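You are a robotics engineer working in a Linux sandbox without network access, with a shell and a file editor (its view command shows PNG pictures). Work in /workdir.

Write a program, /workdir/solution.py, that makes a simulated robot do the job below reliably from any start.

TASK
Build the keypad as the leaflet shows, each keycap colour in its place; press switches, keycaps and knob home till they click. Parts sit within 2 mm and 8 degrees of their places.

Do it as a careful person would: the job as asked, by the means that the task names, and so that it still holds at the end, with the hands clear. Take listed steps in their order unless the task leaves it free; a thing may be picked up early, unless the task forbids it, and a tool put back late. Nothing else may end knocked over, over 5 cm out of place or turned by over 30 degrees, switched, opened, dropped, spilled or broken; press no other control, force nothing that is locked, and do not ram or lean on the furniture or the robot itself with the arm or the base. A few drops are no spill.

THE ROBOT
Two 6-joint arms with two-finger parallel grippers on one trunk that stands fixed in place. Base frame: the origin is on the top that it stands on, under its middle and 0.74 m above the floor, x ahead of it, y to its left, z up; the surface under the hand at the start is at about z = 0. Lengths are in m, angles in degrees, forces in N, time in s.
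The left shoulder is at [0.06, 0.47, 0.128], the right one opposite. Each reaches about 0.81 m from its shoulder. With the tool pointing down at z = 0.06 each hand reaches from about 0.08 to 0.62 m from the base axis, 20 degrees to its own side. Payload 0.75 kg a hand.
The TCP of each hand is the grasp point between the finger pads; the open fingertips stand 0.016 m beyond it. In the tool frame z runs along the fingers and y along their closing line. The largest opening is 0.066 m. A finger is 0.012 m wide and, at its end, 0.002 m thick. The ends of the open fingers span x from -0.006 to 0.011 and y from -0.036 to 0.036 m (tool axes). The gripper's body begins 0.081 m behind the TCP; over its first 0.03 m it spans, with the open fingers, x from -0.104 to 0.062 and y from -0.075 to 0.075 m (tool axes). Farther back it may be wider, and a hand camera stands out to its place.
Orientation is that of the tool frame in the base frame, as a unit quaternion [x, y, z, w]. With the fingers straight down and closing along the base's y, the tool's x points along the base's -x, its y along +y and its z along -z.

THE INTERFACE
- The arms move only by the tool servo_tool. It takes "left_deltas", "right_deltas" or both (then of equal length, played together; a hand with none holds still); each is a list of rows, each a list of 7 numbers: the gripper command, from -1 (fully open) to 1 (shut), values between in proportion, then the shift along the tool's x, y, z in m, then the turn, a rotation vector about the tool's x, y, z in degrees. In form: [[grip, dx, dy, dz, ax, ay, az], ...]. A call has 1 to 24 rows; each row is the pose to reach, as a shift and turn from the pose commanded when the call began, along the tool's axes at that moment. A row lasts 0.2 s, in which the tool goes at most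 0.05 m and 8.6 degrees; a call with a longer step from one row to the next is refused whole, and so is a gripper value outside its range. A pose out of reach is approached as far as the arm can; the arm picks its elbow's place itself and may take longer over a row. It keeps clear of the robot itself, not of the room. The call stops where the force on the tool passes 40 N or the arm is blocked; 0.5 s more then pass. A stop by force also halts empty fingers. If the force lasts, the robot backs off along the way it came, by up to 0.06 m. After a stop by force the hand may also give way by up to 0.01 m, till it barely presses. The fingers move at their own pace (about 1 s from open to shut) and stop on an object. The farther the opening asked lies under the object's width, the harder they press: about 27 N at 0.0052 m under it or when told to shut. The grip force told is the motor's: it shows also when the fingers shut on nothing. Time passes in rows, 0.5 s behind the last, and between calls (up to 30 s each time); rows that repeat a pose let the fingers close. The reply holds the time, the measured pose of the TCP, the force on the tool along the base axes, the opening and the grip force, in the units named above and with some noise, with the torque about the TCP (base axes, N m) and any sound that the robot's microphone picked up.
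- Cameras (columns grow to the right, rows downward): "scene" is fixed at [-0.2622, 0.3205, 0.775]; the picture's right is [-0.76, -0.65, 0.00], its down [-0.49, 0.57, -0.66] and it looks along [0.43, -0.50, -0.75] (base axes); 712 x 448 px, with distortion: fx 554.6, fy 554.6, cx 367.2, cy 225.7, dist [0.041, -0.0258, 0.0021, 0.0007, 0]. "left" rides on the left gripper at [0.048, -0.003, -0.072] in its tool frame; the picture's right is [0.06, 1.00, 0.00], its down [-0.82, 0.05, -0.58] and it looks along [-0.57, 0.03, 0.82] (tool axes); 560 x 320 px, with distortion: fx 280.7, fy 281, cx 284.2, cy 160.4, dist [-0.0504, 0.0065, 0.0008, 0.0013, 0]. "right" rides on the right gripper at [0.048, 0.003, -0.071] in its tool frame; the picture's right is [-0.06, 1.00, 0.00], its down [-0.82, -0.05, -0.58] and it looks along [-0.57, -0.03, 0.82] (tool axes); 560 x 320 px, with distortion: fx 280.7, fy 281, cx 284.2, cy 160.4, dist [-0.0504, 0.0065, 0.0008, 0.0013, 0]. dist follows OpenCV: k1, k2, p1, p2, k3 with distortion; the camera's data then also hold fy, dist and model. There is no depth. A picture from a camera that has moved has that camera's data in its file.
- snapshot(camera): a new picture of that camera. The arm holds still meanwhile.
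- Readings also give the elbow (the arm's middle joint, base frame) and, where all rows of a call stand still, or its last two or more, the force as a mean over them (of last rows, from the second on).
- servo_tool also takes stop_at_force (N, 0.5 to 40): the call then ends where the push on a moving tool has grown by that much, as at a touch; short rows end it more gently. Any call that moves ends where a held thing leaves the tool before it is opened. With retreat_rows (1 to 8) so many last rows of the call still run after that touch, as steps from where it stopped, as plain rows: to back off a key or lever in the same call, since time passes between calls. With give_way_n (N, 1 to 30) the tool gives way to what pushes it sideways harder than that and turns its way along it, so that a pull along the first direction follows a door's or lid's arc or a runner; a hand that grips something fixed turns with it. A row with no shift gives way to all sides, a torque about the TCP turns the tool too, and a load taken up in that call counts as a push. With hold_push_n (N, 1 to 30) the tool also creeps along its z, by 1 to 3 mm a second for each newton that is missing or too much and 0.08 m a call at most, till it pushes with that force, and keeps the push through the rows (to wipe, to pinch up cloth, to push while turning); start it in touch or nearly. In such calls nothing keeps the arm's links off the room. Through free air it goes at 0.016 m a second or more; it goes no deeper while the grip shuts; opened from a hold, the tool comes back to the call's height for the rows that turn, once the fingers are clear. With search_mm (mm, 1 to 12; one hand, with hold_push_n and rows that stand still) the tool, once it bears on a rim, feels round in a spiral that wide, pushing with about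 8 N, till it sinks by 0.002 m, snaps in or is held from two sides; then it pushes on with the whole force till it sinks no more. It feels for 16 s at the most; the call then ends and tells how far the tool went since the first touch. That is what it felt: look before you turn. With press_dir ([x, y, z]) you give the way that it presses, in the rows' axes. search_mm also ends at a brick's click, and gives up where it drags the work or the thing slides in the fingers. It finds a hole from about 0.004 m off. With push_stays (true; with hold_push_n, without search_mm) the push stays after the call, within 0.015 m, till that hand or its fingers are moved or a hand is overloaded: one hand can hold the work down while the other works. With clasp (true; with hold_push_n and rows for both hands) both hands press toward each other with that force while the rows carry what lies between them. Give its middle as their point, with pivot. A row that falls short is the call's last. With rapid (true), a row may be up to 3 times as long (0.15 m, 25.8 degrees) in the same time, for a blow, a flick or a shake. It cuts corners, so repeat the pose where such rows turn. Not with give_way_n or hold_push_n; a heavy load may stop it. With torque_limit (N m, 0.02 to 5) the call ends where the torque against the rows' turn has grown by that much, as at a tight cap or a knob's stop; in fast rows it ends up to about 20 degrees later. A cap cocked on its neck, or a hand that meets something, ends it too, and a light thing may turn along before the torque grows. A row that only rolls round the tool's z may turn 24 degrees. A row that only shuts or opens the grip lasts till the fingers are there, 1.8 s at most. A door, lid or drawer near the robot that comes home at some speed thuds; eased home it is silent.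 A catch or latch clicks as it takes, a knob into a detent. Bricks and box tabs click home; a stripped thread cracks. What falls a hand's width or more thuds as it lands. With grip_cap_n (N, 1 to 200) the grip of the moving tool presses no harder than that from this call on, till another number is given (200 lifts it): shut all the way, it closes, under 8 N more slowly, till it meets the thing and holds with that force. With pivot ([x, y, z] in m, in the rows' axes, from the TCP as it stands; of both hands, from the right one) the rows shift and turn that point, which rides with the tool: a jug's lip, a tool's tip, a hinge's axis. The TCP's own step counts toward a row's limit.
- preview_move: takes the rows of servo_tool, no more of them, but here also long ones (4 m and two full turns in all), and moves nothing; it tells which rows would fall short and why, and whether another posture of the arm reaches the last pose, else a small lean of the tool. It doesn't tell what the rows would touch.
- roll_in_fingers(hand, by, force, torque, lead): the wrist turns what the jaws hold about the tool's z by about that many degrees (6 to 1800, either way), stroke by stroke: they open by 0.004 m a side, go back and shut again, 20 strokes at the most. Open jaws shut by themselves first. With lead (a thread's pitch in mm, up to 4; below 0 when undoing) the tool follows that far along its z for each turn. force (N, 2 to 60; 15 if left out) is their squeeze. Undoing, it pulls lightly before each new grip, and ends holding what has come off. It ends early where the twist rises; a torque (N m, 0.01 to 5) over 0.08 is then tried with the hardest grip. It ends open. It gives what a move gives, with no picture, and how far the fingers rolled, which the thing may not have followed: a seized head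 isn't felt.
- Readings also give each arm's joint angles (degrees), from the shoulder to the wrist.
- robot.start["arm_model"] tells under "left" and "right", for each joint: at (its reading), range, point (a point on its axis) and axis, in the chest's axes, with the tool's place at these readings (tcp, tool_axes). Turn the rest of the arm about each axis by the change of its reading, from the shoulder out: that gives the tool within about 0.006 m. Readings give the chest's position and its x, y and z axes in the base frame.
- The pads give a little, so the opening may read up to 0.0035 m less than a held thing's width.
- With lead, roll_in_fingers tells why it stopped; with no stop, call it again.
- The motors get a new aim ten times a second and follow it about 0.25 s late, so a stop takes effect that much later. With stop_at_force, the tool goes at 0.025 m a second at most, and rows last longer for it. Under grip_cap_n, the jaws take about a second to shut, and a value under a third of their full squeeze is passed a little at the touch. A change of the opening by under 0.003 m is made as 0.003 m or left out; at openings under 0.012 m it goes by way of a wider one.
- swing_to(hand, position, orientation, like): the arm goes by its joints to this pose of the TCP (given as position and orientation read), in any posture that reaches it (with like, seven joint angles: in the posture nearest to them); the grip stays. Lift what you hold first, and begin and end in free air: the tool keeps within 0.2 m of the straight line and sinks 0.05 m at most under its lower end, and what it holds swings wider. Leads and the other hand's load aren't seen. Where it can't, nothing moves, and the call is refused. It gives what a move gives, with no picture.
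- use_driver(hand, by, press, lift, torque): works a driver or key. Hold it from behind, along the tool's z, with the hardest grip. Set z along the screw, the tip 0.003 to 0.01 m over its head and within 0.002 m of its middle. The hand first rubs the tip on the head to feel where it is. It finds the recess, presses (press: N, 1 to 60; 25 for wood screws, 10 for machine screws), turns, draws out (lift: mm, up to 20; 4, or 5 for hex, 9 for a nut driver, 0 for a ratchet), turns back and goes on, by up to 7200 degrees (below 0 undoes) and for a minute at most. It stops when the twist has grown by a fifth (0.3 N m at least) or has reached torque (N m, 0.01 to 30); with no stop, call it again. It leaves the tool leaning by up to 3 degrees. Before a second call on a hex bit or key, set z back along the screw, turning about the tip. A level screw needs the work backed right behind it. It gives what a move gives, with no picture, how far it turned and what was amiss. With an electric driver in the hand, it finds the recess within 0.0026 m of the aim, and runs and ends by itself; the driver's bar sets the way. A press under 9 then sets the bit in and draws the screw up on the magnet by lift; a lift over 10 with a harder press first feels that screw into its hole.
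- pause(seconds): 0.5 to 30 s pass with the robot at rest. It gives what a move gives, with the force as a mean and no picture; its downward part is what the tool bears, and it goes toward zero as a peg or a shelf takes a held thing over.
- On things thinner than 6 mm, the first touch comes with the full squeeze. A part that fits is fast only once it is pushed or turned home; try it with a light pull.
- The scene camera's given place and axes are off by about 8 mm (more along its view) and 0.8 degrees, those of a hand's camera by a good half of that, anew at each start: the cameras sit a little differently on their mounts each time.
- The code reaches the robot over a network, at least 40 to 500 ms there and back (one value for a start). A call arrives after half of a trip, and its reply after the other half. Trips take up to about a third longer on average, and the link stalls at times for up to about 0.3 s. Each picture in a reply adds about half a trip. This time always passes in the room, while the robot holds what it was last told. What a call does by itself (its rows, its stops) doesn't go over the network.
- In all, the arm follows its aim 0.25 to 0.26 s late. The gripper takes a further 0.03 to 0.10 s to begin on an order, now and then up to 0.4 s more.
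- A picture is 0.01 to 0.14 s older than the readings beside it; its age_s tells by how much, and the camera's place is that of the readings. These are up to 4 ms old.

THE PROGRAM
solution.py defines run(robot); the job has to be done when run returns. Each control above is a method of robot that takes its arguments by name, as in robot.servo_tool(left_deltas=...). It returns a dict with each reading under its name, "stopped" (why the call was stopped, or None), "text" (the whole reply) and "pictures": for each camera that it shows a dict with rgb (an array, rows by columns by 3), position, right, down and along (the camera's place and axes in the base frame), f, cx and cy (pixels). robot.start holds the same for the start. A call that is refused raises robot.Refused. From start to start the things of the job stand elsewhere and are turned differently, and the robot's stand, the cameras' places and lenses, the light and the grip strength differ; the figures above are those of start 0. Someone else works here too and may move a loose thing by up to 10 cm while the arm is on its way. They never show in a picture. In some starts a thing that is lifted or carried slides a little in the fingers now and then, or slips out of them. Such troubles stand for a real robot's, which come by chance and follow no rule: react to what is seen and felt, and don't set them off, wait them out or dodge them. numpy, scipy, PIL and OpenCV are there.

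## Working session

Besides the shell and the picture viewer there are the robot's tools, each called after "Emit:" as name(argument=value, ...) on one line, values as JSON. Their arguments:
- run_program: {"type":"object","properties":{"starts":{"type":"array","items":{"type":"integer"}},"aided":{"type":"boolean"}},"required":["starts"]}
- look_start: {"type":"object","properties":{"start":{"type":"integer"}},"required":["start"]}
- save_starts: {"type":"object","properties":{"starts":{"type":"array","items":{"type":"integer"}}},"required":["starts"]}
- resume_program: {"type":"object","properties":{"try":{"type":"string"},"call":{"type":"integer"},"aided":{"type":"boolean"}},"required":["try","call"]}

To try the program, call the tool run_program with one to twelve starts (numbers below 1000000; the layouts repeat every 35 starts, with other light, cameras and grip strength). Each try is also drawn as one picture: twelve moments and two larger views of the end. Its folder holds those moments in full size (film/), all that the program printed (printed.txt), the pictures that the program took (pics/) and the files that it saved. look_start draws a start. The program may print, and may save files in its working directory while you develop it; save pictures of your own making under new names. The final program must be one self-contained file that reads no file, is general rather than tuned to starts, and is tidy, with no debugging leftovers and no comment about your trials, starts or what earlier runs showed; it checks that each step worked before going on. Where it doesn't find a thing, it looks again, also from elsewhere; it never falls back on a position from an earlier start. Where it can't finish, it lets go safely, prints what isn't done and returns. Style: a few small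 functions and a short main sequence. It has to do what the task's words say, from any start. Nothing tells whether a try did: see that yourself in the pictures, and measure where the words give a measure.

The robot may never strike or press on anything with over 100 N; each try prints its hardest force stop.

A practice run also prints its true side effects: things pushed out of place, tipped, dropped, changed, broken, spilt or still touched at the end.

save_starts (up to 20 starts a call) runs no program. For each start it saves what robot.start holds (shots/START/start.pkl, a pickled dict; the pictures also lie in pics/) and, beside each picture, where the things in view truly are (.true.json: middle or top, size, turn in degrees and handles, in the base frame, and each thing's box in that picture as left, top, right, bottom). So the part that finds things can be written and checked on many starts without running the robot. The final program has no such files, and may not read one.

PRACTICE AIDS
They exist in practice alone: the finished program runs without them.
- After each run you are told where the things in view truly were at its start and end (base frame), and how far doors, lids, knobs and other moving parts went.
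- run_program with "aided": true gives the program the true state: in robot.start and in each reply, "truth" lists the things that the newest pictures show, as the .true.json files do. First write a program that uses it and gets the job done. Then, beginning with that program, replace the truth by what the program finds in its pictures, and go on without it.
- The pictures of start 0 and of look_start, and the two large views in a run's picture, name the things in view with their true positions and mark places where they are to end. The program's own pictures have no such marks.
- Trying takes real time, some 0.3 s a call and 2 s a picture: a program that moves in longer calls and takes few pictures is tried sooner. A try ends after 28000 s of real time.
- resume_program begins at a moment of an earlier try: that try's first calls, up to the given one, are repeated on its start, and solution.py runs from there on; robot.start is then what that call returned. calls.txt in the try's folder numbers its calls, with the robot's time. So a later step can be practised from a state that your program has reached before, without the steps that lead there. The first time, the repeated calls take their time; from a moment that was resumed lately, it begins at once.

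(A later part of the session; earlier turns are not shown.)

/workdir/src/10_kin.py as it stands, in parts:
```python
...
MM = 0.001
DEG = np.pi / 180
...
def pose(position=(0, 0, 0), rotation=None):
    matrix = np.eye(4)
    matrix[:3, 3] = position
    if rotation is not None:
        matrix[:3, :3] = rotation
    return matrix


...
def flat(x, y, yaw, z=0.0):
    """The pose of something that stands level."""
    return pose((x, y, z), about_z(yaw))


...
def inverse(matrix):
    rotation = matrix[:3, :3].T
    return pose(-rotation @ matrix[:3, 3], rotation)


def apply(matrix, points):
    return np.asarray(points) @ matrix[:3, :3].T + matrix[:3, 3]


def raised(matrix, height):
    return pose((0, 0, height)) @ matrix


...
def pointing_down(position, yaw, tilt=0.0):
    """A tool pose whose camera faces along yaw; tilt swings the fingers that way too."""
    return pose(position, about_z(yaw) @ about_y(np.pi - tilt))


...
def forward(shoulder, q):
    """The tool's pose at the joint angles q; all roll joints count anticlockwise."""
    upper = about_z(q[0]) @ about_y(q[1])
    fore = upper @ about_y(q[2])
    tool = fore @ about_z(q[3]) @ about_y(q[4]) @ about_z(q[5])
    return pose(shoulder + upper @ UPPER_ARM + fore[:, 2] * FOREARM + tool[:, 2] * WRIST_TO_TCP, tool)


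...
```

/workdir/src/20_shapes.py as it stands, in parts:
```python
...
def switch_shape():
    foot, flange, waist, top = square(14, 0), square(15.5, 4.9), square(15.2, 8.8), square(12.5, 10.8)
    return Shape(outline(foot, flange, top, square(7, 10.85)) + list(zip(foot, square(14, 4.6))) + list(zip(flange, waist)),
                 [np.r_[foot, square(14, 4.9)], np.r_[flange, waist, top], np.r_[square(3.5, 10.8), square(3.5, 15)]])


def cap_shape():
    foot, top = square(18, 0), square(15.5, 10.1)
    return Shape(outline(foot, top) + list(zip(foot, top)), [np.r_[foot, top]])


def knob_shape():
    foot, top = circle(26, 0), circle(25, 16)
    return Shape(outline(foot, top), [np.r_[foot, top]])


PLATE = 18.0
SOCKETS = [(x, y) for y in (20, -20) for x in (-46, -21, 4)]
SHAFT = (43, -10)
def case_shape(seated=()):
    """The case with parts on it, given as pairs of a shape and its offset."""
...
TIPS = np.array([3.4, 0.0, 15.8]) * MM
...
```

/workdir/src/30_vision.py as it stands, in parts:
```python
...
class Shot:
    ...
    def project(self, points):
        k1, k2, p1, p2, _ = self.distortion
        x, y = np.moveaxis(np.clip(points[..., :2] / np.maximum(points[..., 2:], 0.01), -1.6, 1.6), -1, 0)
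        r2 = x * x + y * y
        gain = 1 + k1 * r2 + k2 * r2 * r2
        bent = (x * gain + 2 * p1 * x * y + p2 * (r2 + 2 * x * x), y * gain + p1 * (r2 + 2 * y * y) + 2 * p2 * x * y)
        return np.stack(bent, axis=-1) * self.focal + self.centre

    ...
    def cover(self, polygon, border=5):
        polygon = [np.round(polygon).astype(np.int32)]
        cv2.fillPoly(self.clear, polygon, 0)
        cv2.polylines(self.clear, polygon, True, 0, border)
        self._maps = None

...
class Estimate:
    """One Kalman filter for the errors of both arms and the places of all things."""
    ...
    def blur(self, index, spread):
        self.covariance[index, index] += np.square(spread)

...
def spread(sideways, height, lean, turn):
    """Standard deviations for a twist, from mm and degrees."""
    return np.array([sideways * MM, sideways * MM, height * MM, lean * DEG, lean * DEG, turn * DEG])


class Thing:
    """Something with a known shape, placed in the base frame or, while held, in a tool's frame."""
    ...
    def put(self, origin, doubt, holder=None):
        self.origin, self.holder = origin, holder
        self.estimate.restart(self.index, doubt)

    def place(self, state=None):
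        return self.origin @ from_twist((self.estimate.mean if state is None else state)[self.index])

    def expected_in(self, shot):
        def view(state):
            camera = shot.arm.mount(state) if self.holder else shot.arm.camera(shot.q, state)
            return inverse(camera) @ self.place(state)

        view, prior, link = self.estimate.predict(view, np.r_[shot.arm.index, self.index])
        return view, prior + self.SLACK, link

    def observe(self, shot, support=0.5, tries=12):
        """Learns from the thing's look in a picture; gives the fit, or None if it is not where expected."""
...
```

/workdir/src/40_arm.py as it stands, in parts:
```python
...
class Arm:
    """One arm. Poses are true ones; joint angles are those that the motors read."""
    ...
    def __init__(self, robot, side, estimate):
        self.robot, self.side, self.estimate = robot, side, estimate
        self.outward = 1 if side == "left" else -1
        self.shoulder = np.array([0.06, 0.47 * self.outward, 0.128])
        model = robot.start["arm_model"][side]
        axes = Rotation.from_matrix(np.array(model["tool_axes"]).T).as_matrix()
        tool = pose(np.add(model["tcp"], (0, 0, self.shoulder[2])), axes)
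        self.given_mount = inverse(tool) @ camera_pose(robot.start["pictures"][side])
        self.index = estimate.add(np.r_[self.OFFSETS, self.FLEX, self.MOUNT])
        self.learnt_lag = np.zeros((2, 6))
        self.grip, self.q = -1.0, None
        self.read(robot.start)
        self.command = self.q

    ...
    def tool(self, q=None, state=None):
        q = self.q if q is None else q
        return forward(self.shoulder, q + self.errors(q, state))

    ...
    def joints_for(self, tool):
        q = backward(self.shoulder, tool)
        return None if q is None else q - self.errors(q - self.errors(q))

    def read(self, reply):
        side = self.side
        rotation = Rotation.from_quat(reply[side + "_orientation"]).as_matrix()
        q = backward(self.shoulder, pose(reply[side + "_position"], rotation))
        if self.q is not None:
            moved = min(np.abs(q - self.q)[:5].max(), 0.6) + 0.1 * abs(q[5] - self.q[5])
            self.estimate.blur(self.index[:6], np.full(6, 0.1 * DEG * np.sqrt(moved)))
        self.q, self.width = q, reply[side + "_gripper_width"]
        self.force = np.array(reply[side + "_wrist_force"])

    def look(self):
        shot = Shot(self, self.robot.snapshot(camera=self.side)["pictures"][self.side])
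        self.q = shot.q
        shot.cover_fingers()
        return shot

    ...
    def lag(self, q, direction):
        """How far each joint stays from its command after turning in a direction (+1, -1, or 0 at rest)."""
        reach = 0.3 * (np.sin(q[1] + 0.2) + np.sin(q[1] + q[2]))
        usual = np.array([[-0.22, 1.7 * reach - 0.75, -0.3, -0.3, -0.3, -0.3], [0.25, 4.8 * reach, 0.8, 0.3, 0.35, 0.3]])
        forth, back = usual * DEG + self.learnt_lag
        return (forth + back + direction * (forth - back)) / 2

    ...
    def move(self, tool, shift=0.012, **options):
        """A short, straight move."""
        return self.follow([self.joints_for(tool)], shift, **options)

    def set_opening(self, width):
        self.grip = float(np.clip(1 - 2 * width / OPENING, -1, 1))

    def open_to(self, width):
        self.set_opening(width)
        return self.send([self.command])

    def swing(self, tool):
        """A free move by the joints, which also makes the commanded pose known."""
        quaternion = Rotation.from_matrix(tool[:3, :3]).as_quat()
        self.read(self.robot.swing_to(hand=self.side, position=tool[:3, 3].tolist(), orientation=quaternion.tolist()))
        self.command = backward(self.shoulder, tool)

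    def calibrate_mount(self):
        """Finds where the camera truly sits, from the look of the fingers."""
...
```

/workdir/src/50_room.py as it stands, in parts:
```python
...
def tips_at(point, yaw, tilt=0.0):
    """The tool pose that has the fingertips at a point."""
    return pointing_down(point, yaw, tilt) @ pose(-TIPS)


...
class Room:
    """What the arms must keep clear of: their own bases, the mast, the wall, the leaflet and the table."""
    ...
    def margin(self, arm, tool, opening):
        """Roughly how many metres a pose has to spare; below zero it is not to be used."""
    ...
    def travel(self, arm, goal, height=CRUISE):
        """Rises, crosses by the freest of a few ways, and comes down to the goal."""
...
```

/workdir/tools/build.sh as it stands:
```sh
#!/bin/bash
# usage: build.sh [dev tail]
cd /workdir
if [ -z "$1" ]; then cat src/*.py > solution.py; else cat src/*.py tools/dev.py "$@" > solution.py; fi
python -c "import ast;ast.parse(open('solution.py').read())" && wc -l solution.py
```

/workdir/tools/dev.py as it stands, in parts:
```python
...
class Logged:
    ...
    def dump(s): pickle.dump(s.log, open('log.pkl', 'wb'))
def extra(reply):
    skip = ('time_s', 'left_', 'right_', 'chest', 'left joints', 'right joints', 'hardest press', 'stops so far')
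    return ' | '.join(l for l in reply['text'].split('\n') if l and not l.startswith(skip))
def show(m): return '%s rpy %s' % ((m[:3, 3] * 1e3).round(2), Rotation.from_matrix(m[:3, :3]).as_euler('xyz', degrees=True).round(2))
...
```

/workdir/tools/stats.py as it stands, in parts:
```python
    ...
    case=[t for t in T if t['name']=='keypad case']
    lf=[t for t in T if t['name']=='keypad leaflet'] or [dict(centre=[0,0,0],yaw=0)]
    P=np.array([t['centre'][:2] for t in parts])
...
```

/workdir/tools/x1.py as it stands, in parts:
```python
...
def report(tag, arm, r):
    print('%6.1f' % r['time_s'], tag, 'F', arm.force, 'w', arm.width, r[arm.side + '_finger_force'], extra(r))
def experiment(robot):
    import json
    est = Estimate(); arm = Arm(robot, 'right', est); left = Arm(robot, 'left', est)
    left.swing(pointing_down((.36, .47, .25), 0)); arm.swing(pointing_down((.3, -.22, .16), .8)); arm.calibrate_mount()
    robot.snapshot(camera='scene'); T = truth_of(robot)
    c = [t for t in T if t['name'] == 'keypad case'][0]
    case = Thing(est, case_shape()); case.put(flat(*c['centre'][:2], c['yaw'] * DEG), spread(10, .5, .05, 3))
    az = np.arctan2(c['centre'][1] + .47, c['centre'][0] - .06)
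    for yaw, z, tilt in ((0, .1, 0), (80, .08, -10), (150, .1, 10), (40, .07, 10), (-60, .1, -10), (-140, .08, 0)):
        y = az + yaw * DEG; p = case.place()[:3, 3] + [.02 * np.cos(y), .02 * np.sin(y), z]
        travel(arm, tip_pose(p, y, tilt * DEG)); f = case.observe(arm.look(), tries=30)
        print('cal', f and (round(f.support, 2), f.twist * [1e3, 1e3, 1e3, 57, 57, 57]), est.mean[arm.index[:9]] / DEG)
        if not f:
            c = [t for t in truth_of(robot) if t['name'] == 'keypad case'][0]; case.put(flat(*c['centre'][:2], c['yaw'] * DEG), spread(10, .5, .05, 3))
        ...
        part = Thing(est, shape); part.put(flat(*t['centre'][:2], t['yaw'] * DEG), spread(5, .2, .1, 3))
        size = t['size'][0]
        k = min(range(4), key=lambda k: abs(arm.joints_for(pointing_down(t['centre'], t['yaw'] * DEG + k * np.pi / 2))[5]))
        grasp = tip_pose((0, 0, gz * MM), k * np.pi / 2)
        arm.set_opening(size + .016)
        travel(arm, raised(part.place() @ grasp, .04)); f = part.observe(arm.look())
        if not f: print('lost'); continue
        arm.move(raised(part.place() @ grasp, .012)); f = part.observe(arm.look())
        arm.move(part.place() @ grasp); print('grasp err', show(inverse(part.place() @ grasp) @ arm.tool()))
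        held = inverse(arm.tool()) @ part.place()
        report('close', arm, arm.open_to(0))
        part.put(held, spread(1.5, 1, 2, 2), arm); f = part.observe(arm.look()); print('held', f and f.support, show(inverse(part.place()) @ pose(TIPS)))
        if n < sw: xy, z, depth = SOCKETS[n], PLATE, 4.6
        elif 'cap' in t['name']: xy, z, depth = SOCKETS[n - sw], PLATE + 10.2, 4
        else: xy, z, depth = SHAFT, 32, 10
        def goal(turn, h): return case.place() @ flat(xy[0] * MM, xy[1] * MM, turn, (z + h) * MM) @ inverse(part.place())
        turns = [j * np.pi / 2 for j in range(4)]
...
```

View /workdir/out/m.png

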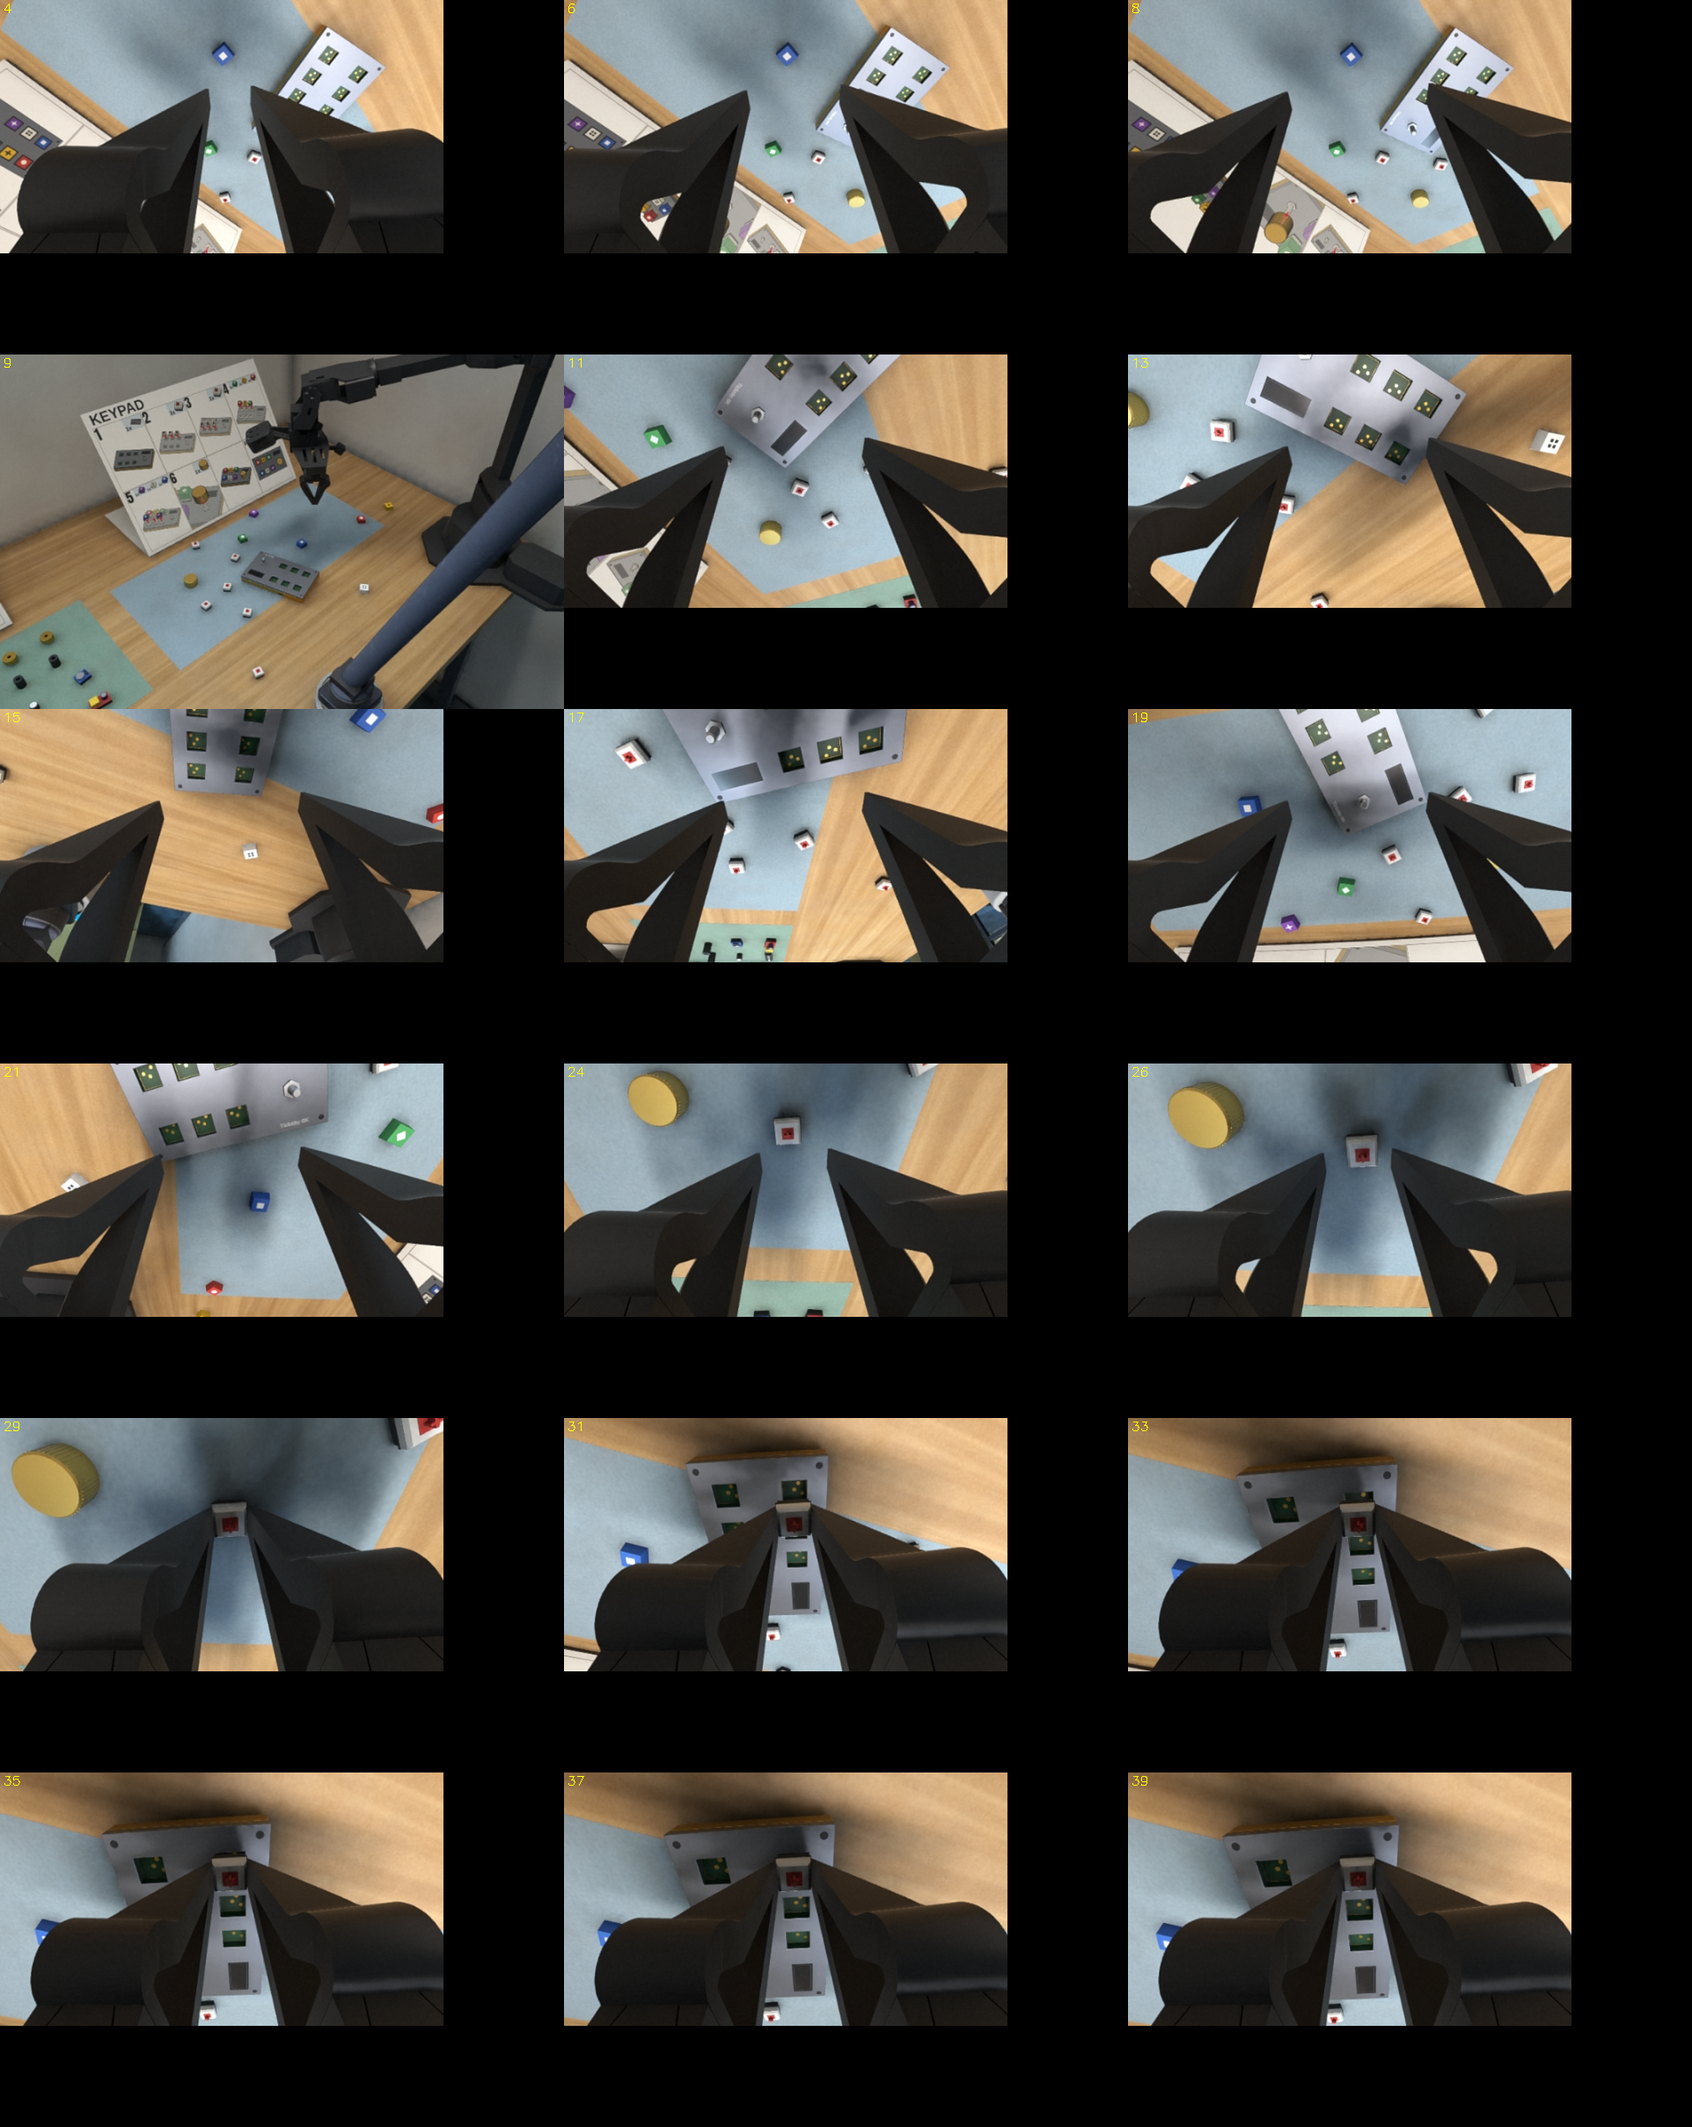

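```bash
cd /workdir && python - <<'E'
import re
s=open('src/40_arm.py').read()
s=s.replace('''        self.grip, self.q = -1.0, None
''','''        self.grip, self.q, self.clicks = -1.0, None, 0
''')
s=s.replace('''        self.force = np.array(reply[side + "_wrist_force"])
''','''        self.force = np.array(reply[side + "_wrist_force"])
        self.clicks += "heard: snap" in reply["text"]
''')
open('src/40_arm.py','w').write(s)
E
cat > tools/x2.py <<'E'
def report(tag, arm, r):
    print('%6.1f' % r['time_s'], tag, 'F', arm.force, 'w', arm.width, r[arm.side + '_finger_force'], extra(r))
def experiment(robot):
    est = Estimate(); arm = Arm(robot, 'right', est); left = Arm(robot, 'left', est); room = Room()
    left.swing(pointing_down((.36, .47, .25), 0)); arm.swing(pointing_down((.3, -.22, .16), .8)); arm.calibrate_mount()
    def truth(): robot.snapshot(camera='scene'); return robot.last['truth']
    T = truth(); lf = [t for t in T if t['name'] == 'keypad leaflet'][0]
    room.leaflet = flat(*lf['centre'][:2], (lf['yaw'] + 90) * DEG) @ pose((-.0965, 0, 0)); room.leaflet_half_width = .22
    c = [t for t in T if t['name'] == 'keypad case'][0]
    case = Thing(est, case_shape()); case.put(flat(*c['centre'][:2], c['yaw'] * DEG), spread(10, .5, .05, 3))
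    az = np.arctan2(c['centre'][1] + .47, c['centre'][0] - .06)
    def recase():
        c = [t for t in truth() if t['name'] == 'keypad case'][0]; case.put(flat(*c['centre'][:2], c['yaw'] * DEG), spread(5, .5, .05, 2)); print('recase')
    for yaw, z, tilt in ((0, .1, 0), (80, .08, -10), (150, .1, 10), (40, .07, 10), (-60, .1, -10), (-140, .08, 0)):
        y = az + yaw * DEG; p = case.place()[:3, 3] + [-.01 * np.cos(y), -.01 * np.sin(y), z]
        if room.margin(arm, tips_at(p, y, tilt * DEG), .066) < 0: continue
        room.travel(arm, tips_at(p, y, tilt * DEG)); f = case.observe(arm.look(), tries=30)
        print('cal', f and (round(f.support, 2), f.twist * [1e3, 1e3, 1e3, 57, 57, 57]), est.mean[arm.index[:9]] / DEG)
        if not f: recase()
    seated = []; rng = np.random.default_rng(int(abs(c['yaw'])))
    def free(name):
        out = []
        for t in truth():
            local = apply(inverse(case.place()), t['centre'])
            if name in t['name'] and t['centre'][2] < .012 and t['tilt'] < 5 and t['centre'][1] < .2:
                m, k = max((min(.004, room.margin(arm, tips_at((*t['centre'][:2], .005), t['yaw'] * DEG + k * np.pi / 2), .04)) - .001 * abs((arm.joints_for(tips_at(t['centre'], t['yaw'] * DEG + k * np.pi / 2)) if arm.joints_for(tips_at(t['centre'], 0)) is not None else np.ones(6) * 9)[5]), k) for k in range(4))
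                if m > 0: out.append((t, k))
        return out
    jobs = [('switch', n) for n in range(4)] + [('keycap', n) for n in range(3)] + [('knob', 0)]
    for name, n in jobs:
        shape, gz, size = {'switch': (switch_shape(), 6.0, .0155), 'keycap': (cap_shape(), 2.5, .018), 'knob': (knob_shape(), 5, .026)}[name]
        part = Thing(est, shape); f = None
        for _ in range(3):
            fr = free(name)
            if not fr: break
            t, k = fr[0]; print('=====', t['name'], t['centre'])
            part.put(flat(*t['centre'][:2], t['yaw'] * DEG), spread(5, .2, .1, 3))
            grasp = tips_at((0, 0, gz * MM), k * np.pi / 2)
            arm.set_opening(size + .014)
            room.travel(arm, raised(part.place() @ grasp, .04)); f = part.observe(arm.look())
            if f: break
        if not f: print('lost'); continue
        arm.move(raised(part.place() @ grasp, .012)); f = part.observe(arm.look())
        arm.move(part.place() @ grasp); print('grasp err', show(inverse(part.place() @ grasp) @ arm.tool()))
        held = inverse(arm.tool()) @ part.place()
        report('close', arm, arm.open_to(0))
        part.put(held, spread(1.5, 1, 2, 2), arm); f = part.observe(arm.look()); print('held', f and f.support, show(inverse(part.place()) @ pose(TIPS)))
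        xy, z, depth = {'switch': (SOCKETS[n], PLATE, 4.7), 'keycap': (SOCKETS[n], PLATE + 10.3, 3.6), 'knob': (SHAFT, 32, 10)}[name]
        off = np.zeros(2) if n == 0 else rng.normal(0, .8, 2)
        def goal(turn, h): return case.place() @ flat((xy[0] + off[0]) * MM, (xy[1] + off[1]) * MM, turn, (z + h) * MM) @ inverse(part.place())
        turns = [j * np.pi / 2 for j in range(4)]
        turns = [a for a in turns if abs((inverse(case.place()) @ goal(a, 0))[1, 1]) > .9]
        turn = min(turns, key=lambda a: abs(arm.joints_for(goal(a, 0))[5]))
        def sight(tag):
            s = arm.look(); est.blur(part.index, spread(.1, .1, .3, .2)); f = part.observe(s)
            s.cover(cv2.convexHull(s.project(apply(part.expected_in(s)[0], np.vstack(shape.solids) * MM)).astype(np.float32))[:, 0])
            g = case.observe(s)
            rel = inverse(case.place() @ flat(xy[0] * MM, xy[1] * MM, 0, z * MM)) @ arm.tool() @ part.place() @ flat(0, 0, -turn)
            print(robot.n, tag, f and round(f.support, 2), g and round(g.support, 2), 'rel', show(rel), 'in hand', show(inverse(part.place()) @ pose(TIPS)), 'cam side', (inverse(case.place()) @ arm.tool())[:2, 0].round())
            return g
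        room.travel(arm, goal(turn, 22))
        if not sight('high'): recase(); room.travel(arm, goal(turn, 22)); sight('high')
        arm.move(goal(turn, 7)); sight('mid')
        arm.move(goal(turn, 2)); print('off', off); sight('low')
        for attempt in range(2):
            before = arm.clicks
            r = robot.servo_tool(right_deltas=[[arm.grip, 0, 0, 0, 0, 0, 0]] * 4, hold_push_n={'switch': 15, 'keycap': 22, 'knob': 25}[name], search_mm=2.5); arm.read(r); arm.command = arm.q - arm.lag(arm.q, np.zeros(6))
            report('search', arm, r); est.blur(case.index, spread(.7, 0, 0, .7)); est.blur(part.index, spread(.3, .3, 2, .5)); sight('after')
            if arm.clicks > before: break
        report('open', arm, arm.open_to(size + .008))
        arm.move(raised(arm.tool(), .03)); arm.swing(forward(arm.shoulder, arm.command)); s = arm.look(); print([(u['name'], u['centre'], u['yaw'], u['tilt']) for u in robot.last['truth'] if np.linalg.norm(np.subtract(u['centre'][:2], case.place()[:2, 3])) < .065])
        seated.append((shape, (*xy, z - depth)))
        case.shape = case_shape(seated); est.blur(case.index, spread(.5, 0, 0, .5)); f = case.observe(s); print('case', f and f.support, show(case.place()))
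def run(robot):
    robot = Logged(robot)
    try: experiment(robot)
    finally: robot.dump()
E
tools/build.sh tools/x2.py
```

```text
773 solution.py
```

Emit:
run_program(starts=[10,11,26,34], aided=true)

```text
start 10: the program crashed; ended at 9 s after 9 calls; force stops 0; side effects: none; picture: runs/011_start10/film.png
truly, at the start (base frame, m): keypad case middle [0.276, -0.117, 0.016], turned 20.0 degrees; key switch middle [0.38, -0.088, 0.008], turned -156.0 degrees; red keycap middle [0.285, -0.373, 0.005], turned 144.0 degrees; key switch middle [0.317, 0.031, 0.008], turned -173.0 degrees; yellow keycap middle [0.272, -0.457, 0.005], turned -30.0 degrees; key switch middle [0.467, -0.051, 0.008], turned -112.0 degrees; green keycap middle [0.418, -0.138, 0.005], turned -105.0 degrees; key switch middle [0.251, -0.014, 0.008], turned 37.0 degrees; blue keycap middle [0.319, -0.218, 0.005], turned -91.0 degrees; key switch middle [0.144, 0.053, 0.008], turned -106.0 degrees; white keycap middle [0.145, -0.214, 0.005], turned -141.0 degrees; key switch middle [0.326, -0.026, 0.008], turned 39.0 degrees; purple keycap middle [0.469, -0.212, 0.005], turned 16.0 degrees; volume knob middle [0.387, 0.016, 0.008], turned 62.0 degrees; blue timer module middle [0.333, 0.26, 0.006], turned -82.0 degrees; red power module middle [0.273, 0.26, 0.008], turned -96.0 degrees
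truly, at the end (base frame, m): keypad case middle [0.276, -0.117, 0.016], turned 20.0 degrees; key switch middle [0.38, -0.088, 0.008], turned -156.0 degrees; red keycap middle [0.285, -0.373, 0.005], turned 144.0 degrees; key switch middle [0.317, 0.031, 0.008], turned -173.0 degrees; yellow keycap middle [0.272, -0.457, 0.005], turned -30.0 degrees; key switch middle [0.467, -0.051, 0.008], turned -112.0 degrees; green keycap middle [0.418, -0.138, 0.005], turned -105.0 degrees; key switch middle [0.251, -0.014, 0.008], turned 37.0 degrees; blue keycap middle [0.319, -0.218, 0.005], turned -91.0 degrees; key switch middle [0.144, 0.053, 0.008], turned -106.0 degrees; white keycap middle [0.145, -0.214, 0.005], turned -141.0 degrees; key switch middle [0.326, -0.026, 0.008], turned 39.0 degrees; purple keycap middle [0.469, -0.212, 0.005], turned 16.0 degrees; volume knob middle [0.387, 0.016, 0.008], turned 62.0 degrees; black sleeve middle [0.388, 0.335, 0.01], turned 90.0 degrees; round buzzer middle [0.333, 0.335, 0.006], turned -90.0 degrees
Traceback (most recent call last):
  File "solution.py", line 772, in run
    try: experiment(robot)
         ~~~~~~~~~~^^^^^^^
  File "solution.py", line 703, in experiment
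    T = truth(); lf = [t for t in T if t['name'] == 'keypad leaflet'][0]
                      ~~~~~~~~~~~~~~~~~~~~~~~~~~~~~~~~~~~~~~~~~~~~~~~^^^
IndexError: list index out of range

start 11: the program ran to its end; ended at 329 s after 173 calls; force stops 0; side effects: none; picture: runs/011_start11/film.png
truly, at the start (base frame, m): keypad case middle [0.337, -0.03, 0.016], turned -98.0 degrees; key switch middle [0.161, -0.176, 0.008], turned -149.0 degrees; red keycap middle [0.234, -0.158, 0.005], turned 59.0 degrees; key switch middle [0.247, 0.139, 0.008], turned 72.0 degrees; yellow keycap middle [0.386, -0.203, 0.005], turned 138.0 degrees; key switch middle [0.215, 0.072, 0.008], turned 88.0 degrees; green keycap middle [0.18, -0.375, 0.005], turned -17.0 degrees; key switch middle [0.385, 0.123, 0.008], turned -78.0 degrees; blue keycap middle [0.174, -0.083, 0.005], turned 141.0 degrees; key switch middle [0.175, 0.07, 0.008], turned -137.0 degrees; white keycap middle [0.188, -0.219, 0.005], turned 62.0 degrees; key switch middle [0.249, 0.055, 0.008], turned -10.0 degrees; purple keycap middle [0.238, -0.338, 0.005], turned 160.0 degrees; volume knob middle [0.333, -0.281, 0.008], turned 2.0 degrees; brass thumb nut middle [0.395, 0.27, 0.007], turned -90.0 degrees; black sleeve middle [0.338, 0.28, 0.01], turned 90.0 degrees
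truly, at the end (base frame, m): keypad case middle [0.339, -0.027, 0.016], turned -98.0 degrees; key switch middle [0.366, 0.015, 0.021], turned -98.0 degrees; red keycap middle [0.372, 0.032, 0.023], turned 80.0 degrees; key switch middle [0.247, 0.139, 0.008], turned 72.0 degrees; yellow keycap middle [0.362, -0.009, 0.03], turned 172.0 degrees; key switch middle [0.362, -0.009, 0.021], turned 82.0 degrees; green keycap middle [0.18, -0.375, 0.005], turned -17.0 degrees; key switch middle [0.385, 0.123, 0.008], turned -78.0 degrees; blue keycap middle [0.359, -0.034, 0.031], turned 172.0 degrees; key switch middle [0.175, 0.07, 0.008], turned -137.0 degrees; white keycap middle [0.188, -0.219, 0.005], turned 62.0 degrees; key switch middle [0.359, -0.034, 0.021], turned -8.0 degrees; purple keycap middle [0.238, -0.338, 0.005], turned 160.0 degrees; volume knob middle [0.323, -0.067, 0.03], turned 69.0 degrees; keypad leaflet middle [0.554, -0.172, 0.133], turned -93.0 degrees; clock leaflet middle [0.567, 0.51, 0.133], turned -90.0 degrees
ch: [-0.0002, -0.0004, -0.0009] | heard: snap | stopped in row 4 (right hand): it sank and bears again, or is held from two sides; the commanded pose is now the measured one
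147 after 0.84 0.65 rel [-0.89  0.24 -2.39] rpy [-0.23  0.45 -0.34] in hand [0.04 0.98 1.01] rpy [179.91  -1.12  90.47] cam side [1. 0.]
 275.5 open F [ 7.4 10.6  2.2] w 0.0266 0.1 
[('keypad case', [0.339, -0.027, 0.016], -99.0, 0), ('key switch', [0.366, 0.015, 0.021], -99.0, 0), ('yellow keycap', [0.362, -0.009, 0.03], 171.0, 0), ('key switch', [0.362, -0.009, 0.021], 81.0, 0), ('blue keycap', [0.359, -0.034, 0.031], 171.0, 0), ('key switch', [0.358, -0.034, 0.021], -9.0, 0)]
case 0.6710097719869706 [338.38 -30.02   0.41] rpy [ -0.06   0.03 -99.07]
===== volume knob [0.333, -0.281, 0.008]
grasp err [ 0.35  0.05 -0.51] rpy [-0.18 -0.17 -0.05]
 288.1 close F [ 0.5 -2.   8.1] w 0.025 32.9 
held 1.0 [-0.83  0.06  5.18] rpy [ 179.85    1.55 -179.95]
161 high 0.96 0.81 rel [-2.87 -0.78 24.79] rpy [-0.1  -0.03 -0.17] in hand [-0.86  0.03  5.3 ] rpy [ 179.9     1.69 -179.94] cam side [ 1. -0.]
163 mid 1.0 0.87 rel [ 0.39 -0.53  7.59] rpy [-0.17 -0.27  0.28] in hand [-0.82  0.01  5.27] rpy [ 179.94    1.79 -179.94] cam side [1. 0.]
off [0. 0.]
165 low 0.96 0.86 rel [ 0.09 -0.37  1.97] rpy [-0.14 -0.24 -0.  ] in hand [-0.78 -0.04  5.26] rpy [-179.99    1.88 -179.93] cam side [1. 0.]
 306.3 search F [ 0.7 -1.3  2.5] w 0.0247 33.7 the right tool went since the first touch: [0.0006, 0.0042, -0.0081] | stopped in row 4 (right hand): it sank and bears again, or is held from two sides; the commanded pose is now the measured one
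167 after None 0.77 rel [ -5.61  -0.22 -17.47] rpy [ 0.04  1.06 -0.1 ] in hand [-0.78 -0.04  5.26] rpy [-180.      1.88 -179.93] cam side [ 1. -0.]
 324.4 search F [-18.  -20.1  14.4] w 0.0242 33.1 the right tool went since the first touch: [0.0002, 0.0006, -0.0003]
169 after None 0.78 rel [ -6.9   -0.29 -18.07] rpy [-0.3   2.13 -0.07] in hand [-0.78 -0.04  5.26] rpy [-180.      1.88 -179.93] cam side [ 1. -0.]
 326.1 open F [-10.1  -9.9  14.5] w 0.035 2.6 
[('keypad case', [0.339, -0.027, 0.016], -98.0, 0), ('key switch', [0.366, 0.015, 0.021], -98.0, 0), ('yellow keycap', [0.362, -0.009, 0.03], 172.0, 0), ('key switch', [0.362, -0.009, 0.021], 82.0, 0), ('blue keycap', [0.359, -0.034, 0.031], 172.0, 0), ('key switch', [0.359, -0.034, 0.021], -8.0, 0), ('volume knob', [0.323, -0.067, 0.03], 69.0, 0)]
case 0.7288629737609329 [338.   -30.08   0.34] rpy [ -0.06   0.04 -98.96]

start 26: the program crashed; ended at 8 s after 9 calls; force stops 0; side effects: none; picture: runs/011_start26/film.png
truly, at the start (base frame, m): keypad case middle [0.307, -0.191, 0.016], turned -81.0 degrees; key switch middle [0.367, -0.385, 0.008], turned 22.0 degrees; red keycap middle [0.141, -0.252, 0.005], turned -141.0 degrees; key switch middle [0.393, -0.219, 0.008], turned -42.0 degrees; yellow keycap middle [0.381, 0.014, 0.005], turned 97.0 degrees; key switch middle [0.386, -0.131, 0.008], turned -153.0 degrees; green keycap middle [0.228, -0.126, 0.005], turned -42.0 degrees; key switch middle [0.267, -0.407, 0.008], turned -22.0 degrees; blue keycap middle [0.282, -0.315, 0.005], turned -61.0 degrees; key switch middle [0.306, 0.166, 0.008], turned 28.0 degrees; white keycap middle [0.256, -0.36, 0.005], turned -55.0 degrees; key switch middle [0.156, -0.162, 0.008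], turned 1.0 degrees; purple keycap middle [0.464, -0.302, 0.005], turned 88.0 degrees; volume knob middle [0.185, -0.441, 0.008], turned -174.0 degrees; blue timer module middle [0.333, 0.21, 0.006], turned -82.0 degrees; red power module middle [0.273, 0.21, 0.008], turned -96.0 degrees
truly, at the end (base frame, m): keypad case middle [0.307, -0.191, 0.016], turned -81.0 degrees; key switch middle [0.367, -0.385, 0.008], turned 22.0 degrees; red keycap middle [0.141, -0.252, 0.005], turned -141.0 degrees; key switch middle [0.393, -0.219, 0.008], turned -42.0 degrees; yellow keycap middle [0.381, 0.014, 0.005], turned 97.0 degrees; key switch middle [0.386, -0.131, 0.008], turned -153.0 degrees; green keycap middle [0.228, -0.126, 0.005], turned -42.0 degrees; key switch middle [0.267, -0.407, 0.008], turned -22.0 degrees; blue keycap middle [0.282, -0.315, 0.005], turned -61.0 degrees; key switch middle [0.306, 0.166, 0.008], turned 28.0 degrees; white keycap middle [0.256, -0.36, 0.005], turned -55.0 degrees; key switch middle [0.156, -0.162, 0.008], turned 1.0 degrees; purple keycap middle [0.464, -0.302, 0.005], turned 88.0 degrees; volume knob middle [0.185, -0.441, 0.008], turned -174.0 degrees; gold cover plate middle [0.423, 0.46, 0.014], turned -88.0 degrees; clock leaflet middle [0.617, 0.46, 0.133], turned -90.0 degrees
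Traceback (most recent call last):
  File "solution.py", line 772, in run
    try: experiment(robot)
         ~~~~~~~~~~^^^^^^^
  File "solution.py", line 703, in experiment
    T = truth(); lf = [t for t in T if t['name'] == 'keypad leaflet'][0]
                      ~~~~~~~~~~~~~~~~~~~~~~~~~~~~~~~~~~~~~~~~~~~~~~~^^^
IndexError: list index out of range

start 34: the program ran to its end; ended at 366 s after 190 calls; force stops 0; side effects: none; picture: runs/011_start34/film.png
truly, at the start (base frame, m): keypad case middle [0.328, -0.227, 0.016], turned -90.0 degrees; key switch middle [0.448, -0.06, 0.008], turned 18.0 degrees; red keycap middle [0.245, -0.34, 0.005], turned -75.0 degrees; key switch middle [0.249, -0.002, 0.008], turned 46.0 degrees; yellow keycap middle [0.171, -0.127, 0.005], turned -34.0 degrees; key switch middle [0.324, -0.02, 0.008], turned 29.0 degrees; green keycap middle [0.216, -0.172, 0.005], turned -169.0 degrees; key switch middle [0.463, -0.28, 0.008], turned 159.0 degrees; blue keycap middle [0.323, -0.33, 0.005], turned 101.0 degrees; key switch middle [0.425, -0.275, 0.008], turned -141.0 degrees; white keycap middle [0.348, -0.459, 0.005], turned 77.0 degrees; key switch middle [0.378, -0.083, 0.008], turned -92.0 degrees; purple keycap middle [0.194, -0.299, 0.005], turned 31.0 degrees; volume knob middle [0.325, -0.11, 0.008], turned -79.0 degrees; red power module middle [0.273, 0.16, 0.008], turned -96.0 degrees; blue timer module middle [0.333, 0.16, 0.006], turned -82.0 degrees
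truly, at the end (base frame, m): keypad case middle [0.328, -0.227, 0.016], turned -90.0 degrees; key switch middle [0.348, -0.181, 0.021], turned 90.0 degrees; red keycap middle [0.348, -0.181, 0.03], turned 1.0 degrees; key switch middle [0.348, -0.206, 0.021], turned 90.0 degrees; yellow keycap middle [0.349, -0.216, 0.028], turned -1.0 degrees; key switch middle [0.348, -0.231, 0.021], turned 90.0 degrees; green keycap middle [0.349, -0.241, 0.028], turned -180.0 degrees; key switch middle [0.309, -0.181, 0.024], turned -180.0 degrees; blue keycap middle [0.323, -0.33, 0.005], turned 101.0 degrees; key switch middle [0.425, -0.275, 0.008], turned -141.0 degrees; white keycap middle [0.348, -0.459, 0.005], turned 77.0 degrees; key switch middle [0.378, -0.083, 0.008], turned -92.0 degrees; purple keycap middle [0.194, -0.299, 0.005], turned 31.0 degrees; volume knob middle [0.318, -0.269, 0.029], turned 13.0 degrees; clock base middle [0.303, 0.41, 0.024], turned -90.0 degrees; keypad leaflet middle [0.612, -0.199, 0.133], turned -90.0 degrees
0.0165 33.1 the right tool went since the first touch: [-0.0007, -0.0007, -0.0095] | heard: snap | stopped in row 4 (right hand): it sank and bears again, or is held from two sides; the commanded pose is now the measured one
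166 after 0.59 0.67 rel [ 4.06  0.41 -9.05] rpy [1.64 3.52 0.28] in hand [-0.55  2.86  2.84] rpy [179.62  -4.1   90.23] cam side [1. 0.]
 334.1 open F [0.3 1.  0. ] w 0.0266 0.0 
[('keypad case', [0.328, -0.227, 0.016], -90.0, 0), ('key switch', [0.348, -0.181, 0.021], 90.0, 0), ('red keycap', [0.348, -0.181, 0.03], 1.0, 0), ('key switch', [0.348, -0.206, 0.021], 90.0, 0), ('yellow keycap', [0.349, -0.216, 0.028], -1.0, 40), ('key switch', [0.348, -0.231, 0.021], 90.0, 0), ('green keycap', [0.349, -0.241, 0.028], -180.0, 41), ('key switch', [0.315, -0.18, 0.026], -178.0, 0)]
case 0.5861027190332326 [ 332.79 -225.17    0.16] rpy [ -0.07   0.06 -89.2 ]
===== volume knob [0.325, -0.11, 0.008]
grasp err [ 0.1  -0.47  0.31] rpy [-0.08  0.   -0.03]
 345.7 close F [-5.3 -5.3  2.2] w 0.0249 33.2 
held 0.9130434782608695 [-0.22 -0.73  3.13] rpy [179.07  -3.34 -89.94]
180 high 0.91 0.72 rel [ 0.25  0.49 23.16] rpy [-0.26  0.01 -0.1 ] in hand [-0.22 -0.75  3.26] rpy [179.36  -3.24 -90.02] cam side [ 1. -0.]
182 mid 0.91 0.72 rel [ 0.84 -0.14  5.84] rpy [-0.43  0.07 -0.01] in hand [-0.2  -0.68  3.15] rpy [179.49  -3.25 -90.04] cam side [ 1. -0.]
off [0. 0.]
184 low 0.91 0.7 rel [2.43 0.97 2.95] rpy [-0.19 -0.21 -0.03] in hand [-0.16 -0.64  3.06] rpy [179.66  -3.28 -90.06] cam side [ 1. -0.]
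 361.4 search F [0.8 2.4 3.5] w 0.0244 33.0 the right tool went since the first touch: [-0.0022, 0.0036, -0.0173] | heard: snap | stopped in row 4 (right hand): it sank and bears again, or is held from two sides; the commanded pose is now the measured one
186 after None 0.74 rel [ -1.72  -0.1  -15.59] rpy [0.9  0.47 0.04] in hand [-0.16 -0.64  3.06] rpy [179.66  -3.28 -90.06] cam side [ 1. -0.]
 362.9 open F [ 0.4 -0.8  0. ] w 0.0342 0.1 
[('keypad case', [0.328, -0.227, 0.016], -90.0, 0), ('key switch', [0.348, -0.181, 0.021], 90.0, 0), ('red keycap', [0.348, -0.181, 0.03], 1.0, 0), ('key switch', [0.348, -0.206, 0.021], 90.0, 0), ('yellow keycap', [0.349, -0.216, 0.028], -1.0, 40), ('key switch', [0.348, -0.231, 0.021], 90.0, 0), ('green keycap', [0.349, -0.241, 0.028], -180.0, 41), ('key switch', [0.309, -0.181, 0.024], -180.0, 26), ('volume knob', [0.318, -0.269, 0.029], 13.0, 0)]
case 0.6888297872340425 [ 332.64 -224.89   -0.02] rpy [ -0.07   0.06 -89.46]
```

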